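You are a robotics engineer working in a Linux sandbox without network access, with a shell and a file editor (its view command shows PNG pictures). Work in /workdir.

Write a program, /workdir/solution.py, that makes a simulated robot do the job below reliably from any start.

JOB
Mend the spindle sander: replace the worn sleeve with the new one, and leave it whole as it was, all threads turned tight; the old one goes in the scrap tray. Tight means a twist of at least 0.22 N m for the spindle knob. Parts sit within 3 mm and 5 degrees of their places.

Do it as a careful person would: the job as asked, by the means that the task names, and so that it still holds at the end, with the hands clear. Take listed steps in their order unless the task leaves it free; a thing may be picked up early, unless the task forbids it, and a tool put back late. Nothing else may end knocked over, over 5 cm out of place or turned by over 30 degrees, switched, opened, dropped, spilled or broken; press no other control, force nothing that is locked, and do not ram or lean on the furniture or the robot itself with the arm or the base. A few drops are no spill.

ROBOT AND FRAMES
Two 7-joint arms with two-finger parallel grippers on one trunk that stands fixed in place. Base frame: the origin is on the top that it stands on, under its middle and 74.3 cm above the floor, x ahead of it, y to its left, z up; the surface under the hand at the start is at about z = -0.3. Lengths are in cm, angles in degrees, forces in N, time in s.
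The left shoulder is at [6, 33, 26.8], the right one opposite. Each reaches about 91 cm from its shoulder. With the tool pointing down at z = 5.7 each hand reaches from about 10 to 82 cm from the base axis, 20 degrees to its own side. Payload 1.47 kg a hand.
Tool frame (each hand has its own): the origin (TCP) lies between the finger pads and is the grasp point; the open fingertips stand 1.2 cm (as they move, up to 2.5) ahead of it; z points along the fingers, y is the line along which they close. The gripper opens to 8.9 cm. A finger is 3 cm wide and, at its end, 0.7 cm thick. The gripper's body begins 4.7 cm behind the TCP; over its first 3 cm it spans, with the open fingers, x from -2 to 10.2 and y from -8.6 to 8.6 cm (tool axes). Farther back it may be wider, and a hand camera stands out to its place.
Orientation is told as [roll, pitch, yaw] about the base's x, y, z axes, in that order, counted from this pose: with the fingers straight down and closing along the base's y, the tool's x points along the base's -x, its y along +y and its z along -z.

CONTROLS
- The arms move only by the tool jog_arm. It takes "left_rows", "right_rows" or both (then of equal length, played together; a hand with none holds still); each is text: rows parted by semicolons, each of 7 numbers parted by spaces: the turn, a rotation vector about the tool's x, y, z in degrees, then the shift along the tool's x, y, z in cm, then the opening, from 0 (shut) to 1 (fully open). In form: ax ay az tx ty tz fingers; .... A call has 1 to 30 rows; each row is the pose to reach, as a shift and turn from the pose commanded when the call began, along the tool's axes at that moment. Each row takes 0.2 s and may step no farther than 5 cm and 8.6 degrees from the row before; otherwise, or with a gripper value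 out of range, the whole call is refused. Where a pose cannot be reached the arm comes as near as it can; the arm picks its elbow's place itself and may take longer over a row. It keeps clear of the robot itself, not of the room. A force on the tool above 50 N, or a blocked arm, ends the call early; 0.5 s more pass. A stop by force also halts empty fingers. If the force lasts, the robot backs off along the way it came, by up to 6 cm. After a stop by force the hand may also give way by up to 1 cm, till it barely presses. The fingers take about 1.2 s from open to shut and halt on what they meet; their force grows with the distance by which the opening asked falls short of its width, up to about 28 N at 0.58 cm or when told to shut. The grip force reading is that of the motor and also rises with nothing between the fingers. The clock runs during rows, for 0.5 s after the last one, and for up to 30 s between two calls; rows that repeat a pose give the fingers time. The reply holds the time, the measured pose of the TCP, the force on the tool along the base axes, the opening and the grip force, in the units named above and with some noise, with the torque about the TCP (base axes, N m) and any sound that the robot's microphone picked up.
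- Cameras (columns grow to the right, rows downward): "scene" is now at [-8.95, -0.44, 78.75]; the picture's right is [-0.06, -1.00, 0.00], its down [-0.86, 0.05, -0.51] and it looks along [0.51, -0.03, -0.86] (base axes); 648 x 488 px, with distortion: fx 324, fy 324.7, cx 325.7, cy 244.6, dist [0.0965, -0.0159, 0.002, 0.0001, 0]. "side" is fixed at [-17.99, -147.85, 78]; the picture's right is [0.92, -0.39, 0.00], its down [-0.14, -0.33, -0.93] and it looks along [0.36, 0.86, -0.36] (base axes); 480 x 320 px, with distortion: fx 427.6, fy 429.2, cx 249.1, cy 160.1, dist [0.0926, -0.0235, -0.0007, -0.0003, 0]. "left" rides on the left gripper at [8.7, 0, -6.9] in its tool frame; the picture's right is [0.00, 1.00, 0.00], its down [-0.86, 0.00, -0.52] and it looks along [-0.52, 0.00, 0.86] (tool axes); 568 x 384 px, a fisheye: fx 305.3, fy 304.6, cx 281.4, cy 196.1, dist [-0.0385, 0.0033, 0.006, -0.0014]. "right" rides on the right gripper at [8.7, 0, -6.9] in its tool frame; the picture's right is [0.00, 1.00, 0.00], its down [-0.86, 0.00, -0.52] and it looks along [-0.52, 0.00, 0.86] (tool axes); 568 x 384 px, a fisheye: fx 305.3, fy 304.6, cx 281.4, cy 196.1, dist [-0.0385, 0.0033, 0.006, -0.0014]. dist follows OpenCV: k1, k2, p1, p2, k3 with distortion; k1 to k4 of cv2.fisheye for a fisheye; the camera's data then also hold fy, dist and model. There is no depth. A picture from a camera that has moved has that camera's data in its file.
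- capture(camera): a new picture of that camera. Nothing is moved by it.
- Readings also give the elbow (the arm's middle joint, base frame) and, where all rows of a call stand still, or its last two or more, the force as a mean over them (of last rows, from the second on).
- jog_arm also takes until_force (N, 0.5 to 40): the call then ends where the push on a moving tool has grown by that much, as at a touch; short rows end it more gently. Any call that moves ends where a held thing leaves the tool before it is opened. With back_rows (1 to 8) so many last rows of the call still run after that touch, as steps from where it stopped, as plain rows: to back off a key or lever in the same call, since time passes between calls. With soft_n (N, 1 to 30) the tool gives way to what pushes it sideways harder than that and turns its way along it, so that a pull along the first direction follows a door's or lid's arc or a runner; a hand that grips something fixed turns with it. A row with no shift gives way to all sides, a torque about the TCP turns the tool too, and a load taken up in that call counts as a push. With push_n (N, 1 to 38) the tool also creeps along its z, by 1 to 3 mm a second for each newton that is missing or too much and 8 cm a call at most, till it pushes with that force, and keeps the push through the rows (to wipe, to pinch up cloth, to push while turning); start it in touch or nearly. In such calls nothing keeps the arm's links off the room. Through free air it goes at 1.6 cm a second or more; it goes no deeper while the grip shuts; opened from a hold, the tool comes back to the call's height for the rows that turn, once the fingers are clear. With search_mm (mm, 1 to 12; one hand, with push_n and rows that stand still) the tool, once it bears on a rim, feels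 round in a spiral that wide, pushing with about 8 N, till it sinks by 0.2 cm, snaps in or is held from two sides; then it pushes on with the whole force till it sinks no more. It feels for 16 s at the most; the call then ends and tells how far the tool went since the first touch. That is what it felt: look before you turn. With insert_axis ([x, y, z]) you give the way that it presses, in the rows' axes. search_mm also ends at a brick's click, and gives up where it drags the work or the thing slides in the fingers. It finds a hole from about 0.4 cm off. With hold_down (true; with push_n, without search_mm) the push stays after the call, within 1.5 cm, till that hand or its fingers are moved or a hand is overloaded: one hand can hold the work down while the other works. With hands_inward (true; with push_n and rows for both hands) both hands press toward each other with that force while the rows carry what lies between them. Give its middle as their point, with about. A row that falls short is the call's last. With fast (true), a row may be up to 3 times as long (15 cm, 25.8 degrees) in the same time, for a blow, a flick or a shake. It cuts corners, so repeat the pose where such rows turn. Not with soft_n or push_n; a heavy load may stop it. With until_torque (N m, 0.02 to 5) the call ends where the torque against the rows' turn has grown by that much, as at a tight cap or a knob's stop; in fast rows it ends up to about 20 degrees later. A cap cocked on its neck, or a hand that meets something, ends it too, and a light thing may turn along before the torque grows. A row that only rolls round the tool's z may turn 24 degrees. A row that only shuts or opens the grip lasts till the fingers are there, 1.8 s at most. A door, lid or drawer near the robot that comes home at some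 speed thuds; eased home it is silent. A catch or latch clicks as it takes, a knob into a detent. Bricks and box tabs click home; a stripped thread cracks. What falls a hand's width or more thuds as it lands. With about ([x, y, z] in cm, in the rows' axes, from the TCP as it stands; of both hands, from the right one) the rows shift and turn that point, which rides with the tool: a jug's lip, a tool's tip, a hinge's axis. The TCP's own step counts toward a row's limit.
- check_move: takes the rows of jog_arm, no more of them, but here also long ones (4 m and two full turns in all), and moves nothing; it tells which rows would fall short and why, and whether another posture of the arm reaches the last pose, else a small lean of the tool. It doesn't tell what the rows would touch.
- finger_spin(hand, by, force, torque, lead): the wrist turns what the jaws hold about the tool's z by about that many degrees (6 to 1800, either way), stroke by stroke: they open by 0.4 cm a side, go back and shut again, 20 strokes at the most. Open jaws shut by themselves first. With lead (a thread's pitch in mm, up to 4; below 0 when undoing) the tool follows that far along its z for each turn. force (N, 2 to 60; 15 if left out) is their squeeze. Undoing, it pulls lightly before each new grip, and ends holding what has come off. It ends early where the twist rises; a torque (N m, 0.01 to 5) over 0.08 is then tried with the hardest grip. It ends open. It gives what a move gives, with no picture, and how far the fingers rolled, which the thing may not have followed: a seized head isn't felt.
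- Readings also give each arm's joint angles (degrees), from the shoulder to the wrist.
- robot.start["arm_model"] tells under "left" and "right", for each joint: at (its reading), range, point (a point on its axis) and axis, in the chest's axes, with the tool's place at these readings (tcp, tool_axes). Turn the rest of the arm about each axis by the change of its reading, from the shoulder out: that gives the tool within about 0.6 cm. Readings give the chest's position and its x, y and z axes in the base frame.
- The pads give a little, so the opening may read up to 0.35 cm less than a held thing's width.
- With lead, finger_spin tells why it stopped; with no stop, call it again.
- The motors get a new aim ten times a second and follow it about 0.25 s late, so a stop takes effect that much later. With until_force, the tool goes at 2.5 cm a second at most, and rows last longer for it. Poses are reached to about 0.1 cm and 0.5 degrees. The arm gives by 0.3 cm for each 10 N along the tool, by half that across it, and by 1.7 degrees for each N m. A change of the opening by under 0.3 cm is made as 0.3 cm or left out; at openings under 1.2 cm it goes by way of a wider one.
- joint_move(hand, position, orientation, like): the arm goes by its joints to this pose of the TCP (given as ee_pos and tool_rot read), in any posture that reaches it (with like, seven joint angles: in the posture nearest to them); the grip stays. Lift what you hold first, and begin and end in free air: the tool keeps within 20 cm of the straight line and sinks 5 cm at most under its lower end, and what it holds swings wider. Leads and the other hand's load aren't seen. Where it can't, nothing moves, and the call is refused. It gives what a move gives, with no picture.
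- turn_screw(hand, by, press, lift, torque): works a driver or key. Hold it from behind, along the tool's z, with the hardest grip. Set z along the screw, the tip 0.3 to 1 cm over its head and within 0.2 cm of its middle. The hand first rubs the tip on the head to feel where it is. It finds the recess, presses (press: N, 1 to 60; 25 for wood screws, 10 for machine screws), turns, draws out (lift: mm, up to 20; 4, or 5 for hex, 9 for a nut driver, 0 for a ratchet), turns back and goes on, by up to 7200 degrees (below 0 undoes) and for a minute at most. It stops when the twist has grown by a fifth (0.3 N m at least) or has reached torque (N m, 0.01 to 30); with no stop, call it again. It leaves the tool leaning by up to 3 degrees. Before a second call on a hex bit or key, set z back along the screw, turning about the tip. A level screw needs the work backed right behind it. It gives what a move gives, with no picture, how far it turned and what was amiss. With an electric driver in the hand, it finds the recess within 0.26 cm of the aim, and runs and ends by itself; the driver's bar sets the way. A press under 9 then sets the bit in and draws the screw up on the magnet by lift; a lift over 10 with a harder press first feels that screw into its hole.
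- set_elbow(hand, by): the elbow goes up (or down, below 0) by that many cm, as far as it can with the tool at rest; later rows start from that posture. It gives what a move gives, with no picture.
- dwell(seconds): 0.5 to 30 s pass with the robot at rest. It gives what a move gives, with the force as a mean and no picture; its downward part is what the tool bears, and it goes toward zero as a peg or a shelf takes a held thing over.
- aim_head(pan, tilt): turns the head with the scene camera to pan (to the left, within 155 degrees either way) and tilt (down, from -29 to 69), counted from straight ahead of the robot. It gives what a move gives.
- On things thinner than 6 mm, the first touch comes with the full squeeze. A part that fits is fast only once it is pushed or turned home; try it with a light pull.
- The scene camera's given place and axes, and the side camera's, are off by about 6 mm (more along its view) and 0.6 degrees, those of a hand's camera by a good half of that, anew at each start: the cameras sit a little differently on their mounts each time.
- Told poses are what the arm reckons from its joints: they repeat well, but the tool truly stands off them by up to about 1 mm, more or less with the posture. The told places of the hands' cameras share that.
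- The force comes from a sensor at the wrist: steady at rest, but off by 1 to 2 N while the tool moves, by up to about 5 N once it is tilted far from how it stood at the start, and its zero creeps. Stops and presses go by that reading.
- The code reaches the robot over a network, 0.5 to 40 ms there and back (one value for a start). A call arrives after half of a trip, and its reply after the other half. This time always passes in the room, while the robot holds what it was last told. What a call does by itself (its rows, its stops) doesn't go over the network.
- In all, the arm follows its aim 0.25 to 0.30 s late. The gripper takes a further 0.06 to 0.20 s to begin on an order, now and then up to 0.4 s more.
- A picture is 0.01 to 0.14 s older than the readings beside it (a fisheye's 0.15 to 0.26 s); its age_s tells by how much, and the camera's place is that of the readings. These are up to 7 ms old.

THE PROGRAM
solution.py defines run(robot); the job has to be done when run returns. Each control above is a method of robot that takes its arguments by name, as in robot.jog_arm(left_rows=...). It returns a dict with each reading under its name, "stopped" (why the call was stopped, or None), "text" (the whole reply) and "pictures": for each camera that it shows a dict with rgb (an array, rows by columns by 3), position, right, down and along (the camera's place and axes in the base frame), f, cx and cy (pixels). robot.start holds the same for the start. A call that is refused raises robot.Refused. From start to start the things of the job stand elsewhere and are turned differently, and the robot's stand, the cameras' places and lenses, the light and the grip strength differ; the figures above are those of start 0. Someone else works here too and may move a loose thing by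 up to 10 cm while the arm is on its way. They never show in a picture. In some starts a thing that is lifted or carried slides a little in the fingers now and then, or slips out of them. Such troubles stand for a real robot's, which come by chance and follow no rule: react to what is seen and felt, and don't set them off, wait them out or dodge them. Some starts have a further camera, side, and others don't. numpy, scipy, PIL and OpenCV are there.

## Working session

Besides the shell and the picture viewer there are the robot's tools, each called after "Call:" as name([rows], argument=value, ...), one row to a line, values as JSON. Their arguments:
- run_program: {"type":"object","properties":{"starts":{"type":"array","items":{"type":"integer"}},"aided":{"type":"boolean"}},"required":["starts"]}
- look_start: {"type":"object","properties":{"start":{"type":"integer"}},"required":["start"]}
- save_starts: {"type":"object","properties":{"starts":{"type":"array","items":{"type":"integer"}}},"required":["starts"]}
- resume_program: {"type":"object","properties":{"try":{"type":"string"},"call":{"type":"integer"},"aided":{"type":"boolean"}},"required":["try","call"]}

Start 0 reads:
time_s: 0.0
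left_ee_pos: [36.38, 14.36, 40.14]
left_tool_rot: [0.0, 0.0, 0.0]
left_contact_force: [-0.1, 0.0, 0.0]
left_moment: [-0.01, -0.01, 0.0]
left_opening: 8.88
left_grip_force: 0.2
left_joint angles: [49.0, -22.4, -13.1, 109.7, -5.0, 92.1, -143.3]
left_elbow: [2.7, 38.61, 55.78]
right_ee_pos: [34.74, -18.04, 37.84]
right_tool_rot: [-0.1, 0.1, 0.0]
right_contact_force: [0.1, -0.1, 0.0]
right_moment: [0.01, 0.01, 0.0]
right_opening: 8.88
right_grip_force: 0.0
right_joint angles: [64.2, -33.0, -25.1, 118.7, -13.4, 91.8, -137.6]
right_elbow: [2.81, -44.69, 54.0]
chest position: [-0.01, 0.0, 26.8]
chest axes: [[1.0, 0.0, 0.0], [0.0, 1.0, 0.0], [0.0, 0.0, 1.0]]
head pan, tilt: [-3.6, 59.1]
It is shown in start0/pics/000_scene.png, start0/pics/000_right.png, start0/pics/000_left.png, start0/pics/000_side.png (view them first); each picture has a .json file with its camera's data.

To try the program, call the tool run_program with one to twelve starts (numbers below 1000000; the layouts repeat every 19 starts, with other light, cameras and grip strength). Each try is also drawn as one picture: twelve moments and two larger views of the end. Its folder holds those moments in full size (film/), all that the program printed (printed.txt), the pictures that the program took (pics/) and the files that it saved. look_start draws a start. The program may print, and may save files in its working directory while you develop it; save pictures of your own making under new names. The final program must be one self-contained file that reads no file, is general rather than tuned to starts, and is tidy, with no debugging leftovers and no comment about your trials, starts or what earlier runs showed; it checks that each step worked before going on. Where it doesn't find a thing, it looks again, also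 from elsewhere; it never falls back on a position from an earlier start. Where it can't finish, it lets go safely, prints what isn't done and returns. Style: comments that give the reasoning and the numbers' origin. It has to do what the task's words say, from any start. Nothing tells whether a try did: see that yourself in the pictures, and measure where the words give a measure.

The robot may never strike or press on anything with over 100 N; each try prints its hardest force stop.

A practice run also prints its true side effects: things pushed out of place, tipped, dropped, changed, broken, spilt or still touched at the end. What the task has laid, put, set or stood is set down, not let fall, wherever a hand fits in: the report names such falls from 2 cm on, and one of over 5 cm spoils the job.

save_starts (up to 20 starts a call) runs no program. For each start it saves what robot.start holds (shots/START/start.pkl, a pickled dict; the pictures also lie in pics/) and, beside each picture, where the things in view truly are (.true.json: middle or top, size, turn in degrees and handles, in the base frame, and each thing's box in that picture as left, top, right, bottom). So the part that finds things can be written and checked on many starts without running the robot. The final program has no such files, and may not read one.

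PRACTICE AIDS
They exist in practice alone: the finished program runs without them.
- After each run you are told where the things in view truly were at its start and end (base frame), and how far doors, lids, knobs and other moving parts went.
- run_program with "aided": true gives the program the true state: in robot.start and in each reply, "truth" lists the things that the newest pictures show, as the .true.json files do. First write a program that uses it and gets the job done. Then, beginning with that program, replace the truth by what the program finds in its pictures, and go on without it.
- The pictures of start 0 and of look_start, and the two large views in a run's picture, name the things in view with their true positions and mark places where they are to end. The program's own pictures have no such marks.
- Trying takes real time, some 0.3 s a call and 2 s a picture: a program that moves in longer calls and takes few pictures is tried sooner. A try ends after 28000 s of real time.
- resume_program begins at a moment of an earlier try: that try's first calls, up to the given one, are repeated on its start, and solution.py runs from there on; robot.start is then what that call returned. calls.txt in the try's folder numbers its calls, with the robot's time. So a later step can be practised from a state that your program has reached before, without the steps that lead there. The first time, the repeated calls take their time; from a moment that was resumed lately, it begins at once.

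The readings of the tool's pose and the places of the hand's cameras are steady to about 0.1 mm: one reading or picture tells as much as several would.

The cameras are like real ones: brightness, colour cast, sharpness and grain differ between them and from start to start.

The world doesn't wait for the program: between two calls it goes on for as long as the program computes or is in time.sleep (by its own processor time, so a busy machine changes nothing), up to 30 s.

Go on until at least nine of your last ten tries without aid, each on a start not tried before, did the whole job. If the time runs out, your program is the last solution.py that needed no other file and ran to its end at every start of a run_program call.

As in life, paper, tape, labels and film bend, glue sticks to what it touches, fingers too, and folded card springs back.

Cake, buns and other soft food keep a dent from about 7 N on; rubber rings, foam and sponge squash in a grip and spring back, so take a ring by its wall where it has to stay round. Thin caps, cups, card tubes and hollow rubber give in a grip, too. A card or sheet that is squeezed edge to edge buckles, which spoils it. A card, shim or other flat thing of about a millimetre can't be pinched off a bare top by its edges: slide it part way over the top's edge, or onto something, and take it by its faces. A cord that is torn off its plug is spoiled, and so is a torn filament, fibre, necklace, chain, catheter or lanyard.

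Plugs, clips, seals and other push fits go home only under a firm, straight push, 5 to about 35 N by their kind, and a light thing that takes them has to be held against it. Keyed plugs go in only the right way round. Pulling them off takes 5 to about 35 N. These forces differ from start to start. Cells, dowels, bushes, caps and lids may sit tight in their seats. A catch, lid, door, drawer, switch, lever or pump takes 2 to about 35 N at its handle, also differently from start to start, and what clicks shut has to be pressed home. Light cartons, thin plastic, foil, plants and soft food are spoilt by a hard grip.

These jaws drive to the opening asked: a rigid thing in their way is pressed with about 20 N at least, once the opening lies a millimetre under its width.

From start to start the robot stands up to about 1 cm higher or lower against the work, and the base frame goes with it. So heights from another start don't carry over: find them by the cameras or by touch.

```bash
cd /workdir; ls -laR . | head -50; cat start0/pics/*.json; nproc; free -g; python3 -c "import cv2, scipy, numpy; print(cv2.__version__, scipy.__version__, numpy.__version__)"
```

```text
.:
total 16
drwxr-xr-x  4 agent agent 4096 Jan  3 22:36 .
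drwxr-xr-x 22 root  root  4096 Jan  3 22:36 ..
drwxr-xr-x  2 agent agent 4096 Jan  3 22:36 pics
drwxr-xr-x  3 agent agent 4096 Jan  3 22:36 start0

./pics:
total 8
drwxr-xr-x 2 agent agent 4096 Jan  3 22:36 .
drwxr-xr-x 4 agent agent 4096 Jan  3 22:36 ..

./start0:
total 12
drwxr-xr-x 3 agent agent 4096 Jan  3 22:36 .
drwxr-xr-x 4 agent agent 4096 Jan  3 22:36 ..
drwxr-xr-x 2 agent agent 4096 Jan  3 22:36 pics

./start0/pics:
total 1220
drwxr-xr-x 2 agent agent   4096 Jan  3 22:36 .
drwxr-xr-x 3 agent agent   4096 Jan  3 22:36 ..
-rw-r--r-- 1 agent agent    270 Jan  1  1970 000_left.json
-rw-r--r-- 1 agent agent 318347 Jan  1  1970 000_left.png
-rw-r--r-- 1 agent agent    270 Jan  1  1970 000_right.json
-rw-r--r-- 1 agent agent 290629 Jan  1  1970 000_right.png
-rw-r--r-- 1 agent agent    272 Jan  1  1970 000_scene.json
-rw-r--r-- 1 agent agent 396318 Jan  1  1970 000_scene.png
-rw-r--r-- 1 agent agent    276 Jan  1  1970 000_side.json
-rw-r--r-- 1 agent agent 216792 Jan  1  1970 000_side.png
{"position": [27.75, 14.44, 47.17], "right": [-0.0006, 1.0, -0.0005], "down": [0.8557, 0.0007, 0.5176], "along": [0.5176, -0.0001, -0.8557], "f": 305.3, "cx": 281.4, "cy": 196.1, "fy": 304.6, "dist": [-0.0385, 0.0033, 0.006, -0.0014], "model": "fisheye", "age_s": 0.202}{"position": [26.02, -17.97, 44.84], "right": [-0.0004, 1.0, -0.0011], "down": [0.8561, 0.001, 0.5169], "along": [0.5169, -0.0008, -0.8561], "f": 305.3, "cx": 281.4, "cy": 196.1, "fy": 304.6, "dist": [-0.0385, 0.0033, 0.006, -0.0014], "model": "fisheye", "age_s": 0.168}{"position": [-8.95, -0.44, 78.75], "right": [-0.0624, -0.9981, 0.0], "down": [-0.8568, 0.0536, -0.5128], "along": [0.5118, -0.032, -0.8585], "f": 324.0, "cx": 325.7, "cy": 244.6, "fy": 324.7, "dist": [0.0965, -0.0159, 0.002, 0.0001, 0], "model": "radial",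 "age_s": 0.037}{"position": [-17.99, -147.85, 78.0], "right": [0.9227, -0.3855, 0.0], "down": [-0.1392, -0.3331, -0.9326], "along": [0.3595, 0.8605, -0.361], "f": 427.6, "cx": 249.1, "cy": 160.1, "fy": 429.2, "dist": [0.0926, -0.0235, -0.0007, -0.0003, 0], "model": "radial", "age_s": 0.027}2
               total        used        free      shared  buff/cache   available
Mem:               3           0           3           0           0           3
Swap:              0           0           0
4.12.0 1.16.1 2.3.5
```

View /workdir/start0/pics/000_scene.png

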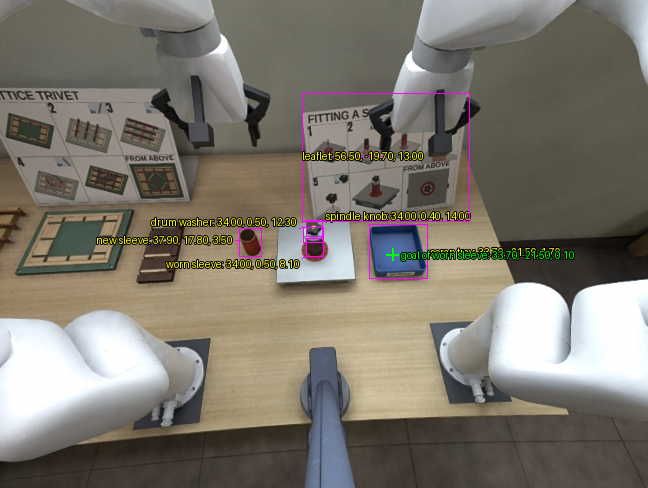

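View /workdir/start0/pics/000_right.png

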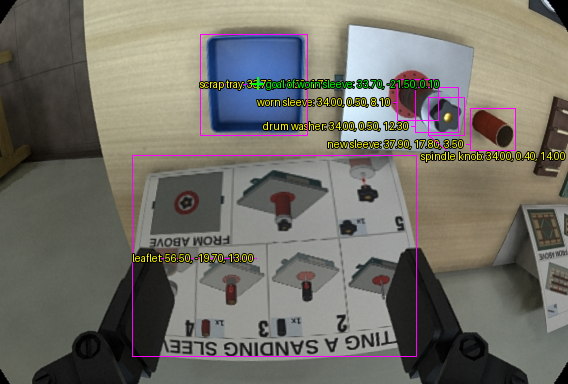

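View /workdir/start0/pics/000_left.png

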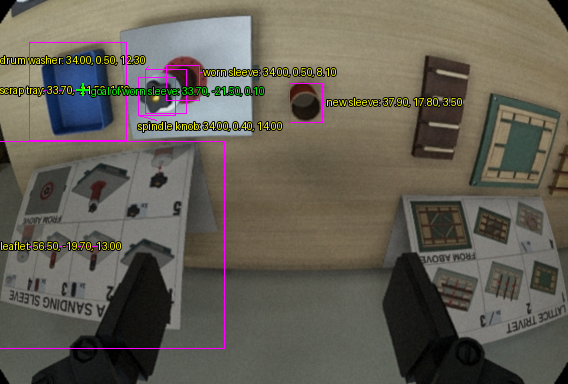

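View /workdir/start0/pics/000_side.png

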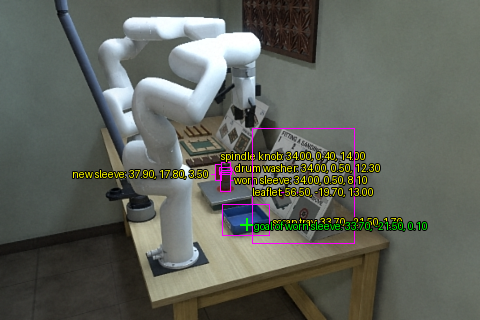

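Call:
save_starts(starts=[0,1,2,3,4,5,6,7,8,9,10,11,12,13,14,15,16,17,18])

```text
shots/0: start.pkl, pics/000_scene.true.json, pics/000_right.true.json, pics/000_left.true.json, pics/000_side.true.json
shots/1: start.pkl, pics/000_scene.true.json, pics/000_right.true.json, pics/000_left.true.json, pics/000_side.true.json
shots/2: start.pkl, pics/000_scene.true.json, pics/000_right.true.json, pics/000_left.true.json, pics/000_side.true.json
shots/3: start.pkl, pics/000_scene.true.json, pics/000_right.true.json, pics/000_left.true.json, pics/000_side.true.json
shots/4: start.pkl, pics/000_scene.true.json, pics/000_right.true.json, pics/000_left.true.json, pics/000_side.true.json
shots/5: start.pkl, pics/000_scene.true.json, pics/000_right.true.json, pics/000_left.true.json, pics/000_side.true.json
shots/6: start.pkl, pics/000_scene.true.json, pics/000_right.true.json, pics/000_left.true.json, pics/000_side.true.json
shots/7: start.pkl, pics/000_scene.true.json, pics/000_right.true.json, pics/000_left.true.json, pics/000_side.true.json
shots/8: start.pkl, pics/000_scene.true.json, pics/000_right.true.json, pics/000_left.true.json, pics/000_side.true.json
shots/9: start.pkl, pics/000_scene.true.json, pics/000_right.true.json, pics/000_left.true.json, pics/000_side.true.json
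shots/10: start.pkl, pics/000_scene.true.json, pics/000_right.true.json, pics/000_left.true.json, pics/000_side.true.json
shots/11: start.pkl, pics/000_scene.true.json, pics/000_right.true.json, pics/000_left.true.json, pics/000_side.true.json
shots/12: start.pkl, pics/000_scene.true.json, pics/000_right.true.json, pics/000_left.true.json, pics/000_side.true.json
shots/13: start.pkl, pics/000_scene.true.json, pics/000_right.true.json, pics/000_left.true.json, pics/000_side.true.json
shots/14: start.pkl, pics/000_scene.true.json, pics/000_right.true.json, pics/000_left.true.json, pics/000_side.true.json
shots/15: start.pkl, pics/000_scene.true.json, pics/000_right.true.json, pics/000_left.true.json, pics/000_side.true.json
shots/16: start.pkl, pics/000_scene.true.json, pics/000_right.true.json, pics/000_left.true.json, pics/000_side.true.json
shots/17: start.pkl, pics/000_scene.true.json, pics/000_right.true.json, pics/000_left.true.json, pics/000_side.true.json
shots/18: start.pkl, pics/000_scene.true.json, pics/000_right.true.json, pics/000_left.true.json, pics/000_side.true.json
```

```bash
cd /workdir; ls shots/0/pics; cat shots/0/pics/000_scene.true.json; echo; python3 -c "
import pickle
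s=pickle.load(open('shots/0/start.pkl','rb'))
for k,v in s.items():
    if k!='pictures': print(k,repr(v))
for k,v in s['pictures'].items(): print(k,{a:(b if a!='rgb' else b.shape) for a,b in v.items()})
"
```

```text
000_left.json
000_left.png
000_left.true.json
000_right.json
000_right.png
000_right.true.json
000_scene.json
000_scene.png
000_scene.true.json
000_side.json
000_side.png
000_side.true.json
{"time_s": 0.0, "things": [{"name": "new sleeve", "centre": [37.9, 17.8, 3.5], "size": [4.2, 4.2, 7.6], "yaw": 21.0, "tilt": 0, "foot_top_z": [-0.3, 7.3], "box": [239, 228, 261, 256]}, {"name": "drum washer", "centre": [34.0, 0.5, 12.3], "size": [4.8, 4.8, 0.9], "yaw": -91.0, "tilt": 0, "foot_top_z": [11.9, 12.8], "box": [303, 227, 323, 242]}, {"name": "spindle knob", "centre": [34.0, 0.4, 14.0], "size": [3.7, 3.8, 2.5], "yaw": -91.0, "tilt": 0, "foot_top_z": [12.8, 15.3], "box": [306, 220, 322, 236]}, {"name": "worn sleeve", "centre": [34.0, 0.5, 8.1], "size": [4.2, 4.2, 7.6], "yaw": -91.0, "tilt": 0, "foot_top_z": [4.3, 11.9], "box": [306, 238, 323, 256]}, {"name": "scrap tray", "top": [33.7, -21.5, 0.1], "size": [12.4, 13.4], "yaw": -91.0}, {"name": "leaflet", "centre": [56.5, -19.7, 13.0], "size": [42.0, 19.3, 26.5], "yaw": -85.0, "tilt": 0, "foot_top_z": [-0.3, 26.2], "box": [302, 93, 469, 221]}, {"name": "scrap tray", "centre": [33.7, -21.5, 1.7], "size": [13.0, 14.0, 4.0], "yaw": -91.0, "tilt": 0, "foot_top_z": [-0.3, 3.7], "box": [369, 224, 427, 278]}]}
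stopped None
text 'time_s: 0.0\nleft_ee_pos: [36.38, 14.36, 40.14]\nleft_tool_rot: [0.0, 0.0, 0.0]\nleft_contact_force: [-0.1, 0.0, 0.0]\nleft_moment: [-0.01, -0.01, 0.0]\nleft_opening: 8.88\nleft_grip_force: 0.2\nleft_joint angles: [49.0, -22.4, -13.1, 109.7, -5.0, 92.1, -143.3]\nleft_elbow: [2.7, 38.61, 55.78]\nright_ee_pos: [34.74, -18.04, 37.84]\nright_tool_rot: [-0.1, 0.1, 0.0]\nright_contact_force: [0.1, -0.1, 0.0]\nright_moment: [0.01, 0.01, 0.0]\nright_opening: 8.88\nright_grip_force: 0.0\nright_joint angles: [64.2, -33.0, -25.1, 118.7, -13.4, 91.8, -137.6]\nright_elbow: [2.81, -44.69, 54.0]\nchest position: [-0.01, 0.0, 26.8]\nchest axes: [[1.0, 0.0, 0.0], [0.0, 1.0, 0.0], [0.0, 0.0, 1.0]]\nhead pan, tilt: [-3.6, 59.1]'
time_s 0.0
left_ee_pos [36.38, 14.36, 40.14]
left_tool_rot [0.0, 0.0, 0.0]
left_contact_force [-0.1, 0.0, 0.0]
left_moment [-0.01, -0.01, 0.0]
left_opening 8.88
left_grip_force 0.2
left_joint angles [49.0, -22.4, -13.1, 109.7, -5.0, 92.1, -143.3]
left_elbow [2.7, 38.61, 55.78]
right_ee_pos [34.74, -18.04, 37.84]
right_tool_rot [-0.1, 0.1, 0.0]
right_contact_force [0.1, -0.1, 0.0]
right_moment [0.01, 0.01, 0.0]
right_opening 8.88
right_grip_force 0.0
right_joint angles [64.2, -33.0, -25.1, 118.7, -13.4, 91.8, -137.6]
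right_elbow [2.81, -44.69, 54.0]
chest position [-0.01, 0.0, 26.8]
chest axes [[1.0, 0.0, 0.0], [0.0, 1.0, 0.0], [0.0, 0.0, 1.0]]
head pan, tilt [-3.6, 59.1]
arm_model {'left': {'at': [49.05, -22.41, -13.13, 109.74, -4.95, 92.13, -143.3], 'range': [[-175.0, 175.0], [-116.0, 118.0], [-175.0, 175.0], [-3.0, 181.0], [-175.0, 175.0], [-95.0, 178.0], [-175.0, 175.0]], 'point': [[6.0, 33.0, 0.0], [6.0, 33.0, 0.0], [-1.32, 41.44, 27.09], [2.68, 38.65, 29.04], [30.3, 18.91, 38.03], [30.3, 18.91, 38.03], [36.39, 14.37, 28.33]], 'axis': [[0.0, 0.0, -1.0], [0.7552, 0.6554, 0.0], [0.2499, -0.2879, -0.9245], [0.5978, 0.797, -0.0866], [-0.8013, 0.597, -0.0372], [0.5975, 0.8019, -0.0004], [0.0003, 0.0003, 1.0]], 'slides': [False, False, False, False, False, False, False], 'tcp': [36.38, 14.36, 13.35], 'tool_axes': [[-1.0, -0.0002, 0.0003], [-0.0002, 1.0, -0.0003], [-0.0003, -0.0003, -1.0]]}, 'right': {'at': [64.24, -32.96, -25.12, 118.68, -13.36, 91.77, -137.62], 'range': [[-175.0, 175.0], [-116.0, 118.0], [-175.0, 175.0], [-3.0, 181.0], [-175.0, 175.0], [-95.0, 178.0], [-175.0, 175.0]], 'point': [[6.0, -33.0, 0.0], [6.0, -33.0, 0.0], [-0.93, -47.36, 24.59], [2.81, -44.73, 27.17], [29.15, -23.13, 35.72], [29.15, -23.13, 35.72], [34.76, -18.02, 26.01]], 'axis': [[0.0, 0.0, 1.0], [-0.9006, 0.4346, 0.0], [-0.2364, -0.49, 0.8391], [-0.6607, 0.7143, 0.2309], [0.7385, 0.6736, 0.0294], [-0.6739, 0.7388, -0.0001], [-0.001, -0.001, -1.0]], 'slides': [False, False, False, False, False, False, False], 'tcp': [34.74, -18.04, 11.03], 'tool_axes': [[-1.0, 0.0002, 0.001], [0.0002, 1.0, -0.001], [-0.001, -0.001, -1.0]]}}
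scene {'position': array([-8.95, -0.44, 78.75]), 'right': array([-0.0624, -0.9981,  0.    ]), 'down': array([-0.8568,  0.0536, -0.5128]), 'along': array([ 0.5118, -0.032 , -0.8585]), 'f': 324.0, 'cx': 325.7, 'cy': 244.6, 'fy': 324.7, 'dist': array([ 0.0965, -0.0159,  0.002 ,  0.0001,  0.    ]), 'model': 'radial', 'age_s': 0.037, 'rgb': (488, 648, 3)}
right {'position': array([ 26.02, -17.97,  44.84]), 'right': array([-4.0e-04,  1.0e+00, -1.1e-03]), 'down': array([0.8561, 0.001 , 0.5169]), 'along': array([ 5.169e-01, -8.000e-04, -8.561e-01]), 'f': 305.3, 'cx': 281.4, 'cy': 196.1, 'fy': 304.6, 'dist': array([-0.0385,  0.0033,  0.006 , -0.0014]), 'model': 'fisheye', 'age_s': 0.168, 'rgb': (384, 568, 3)}
left {'position': array([27.75, 14.44, 47.17]), 'right': array([-6.e-04,  1.e+00, -5.e-04]), 'down': array([8.557e-01, 7.000e-04, 5.176e-01]), 'along': array([ 5.176e-01, -1.000e-04, -8.557e-01]), 'f': 305.3, 'cx': 281.4, 'cy': 196.1, 'fy': 304.6, 'dist': array([-0.0385,  0.0033,  0.006 , -0.0014]), 'model': 'fisheye', 'age_s': 0.202, 'rgb': (384, 568, 3)}
side {'position': array([ -17.99, -147.85,   78.  ]), 'right': array([ 0.9227, -0.3855,  0.    ]), 'down': array([-0.1392, -0.3331, -0.9326]), 'along': array([ 0.3595,  0.8605, -0.361 ]), 'f': 427.6, 'cx': 249.1, 'cy': 160.1, 'fy': 429.2, 'dist': array([ 0.0926, -0.0235, -0.0007, -0.0003,  0.    ]), 'model': 'radial', 'age_s': 0.027, 'rgb': (320, 480, 3)}
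```

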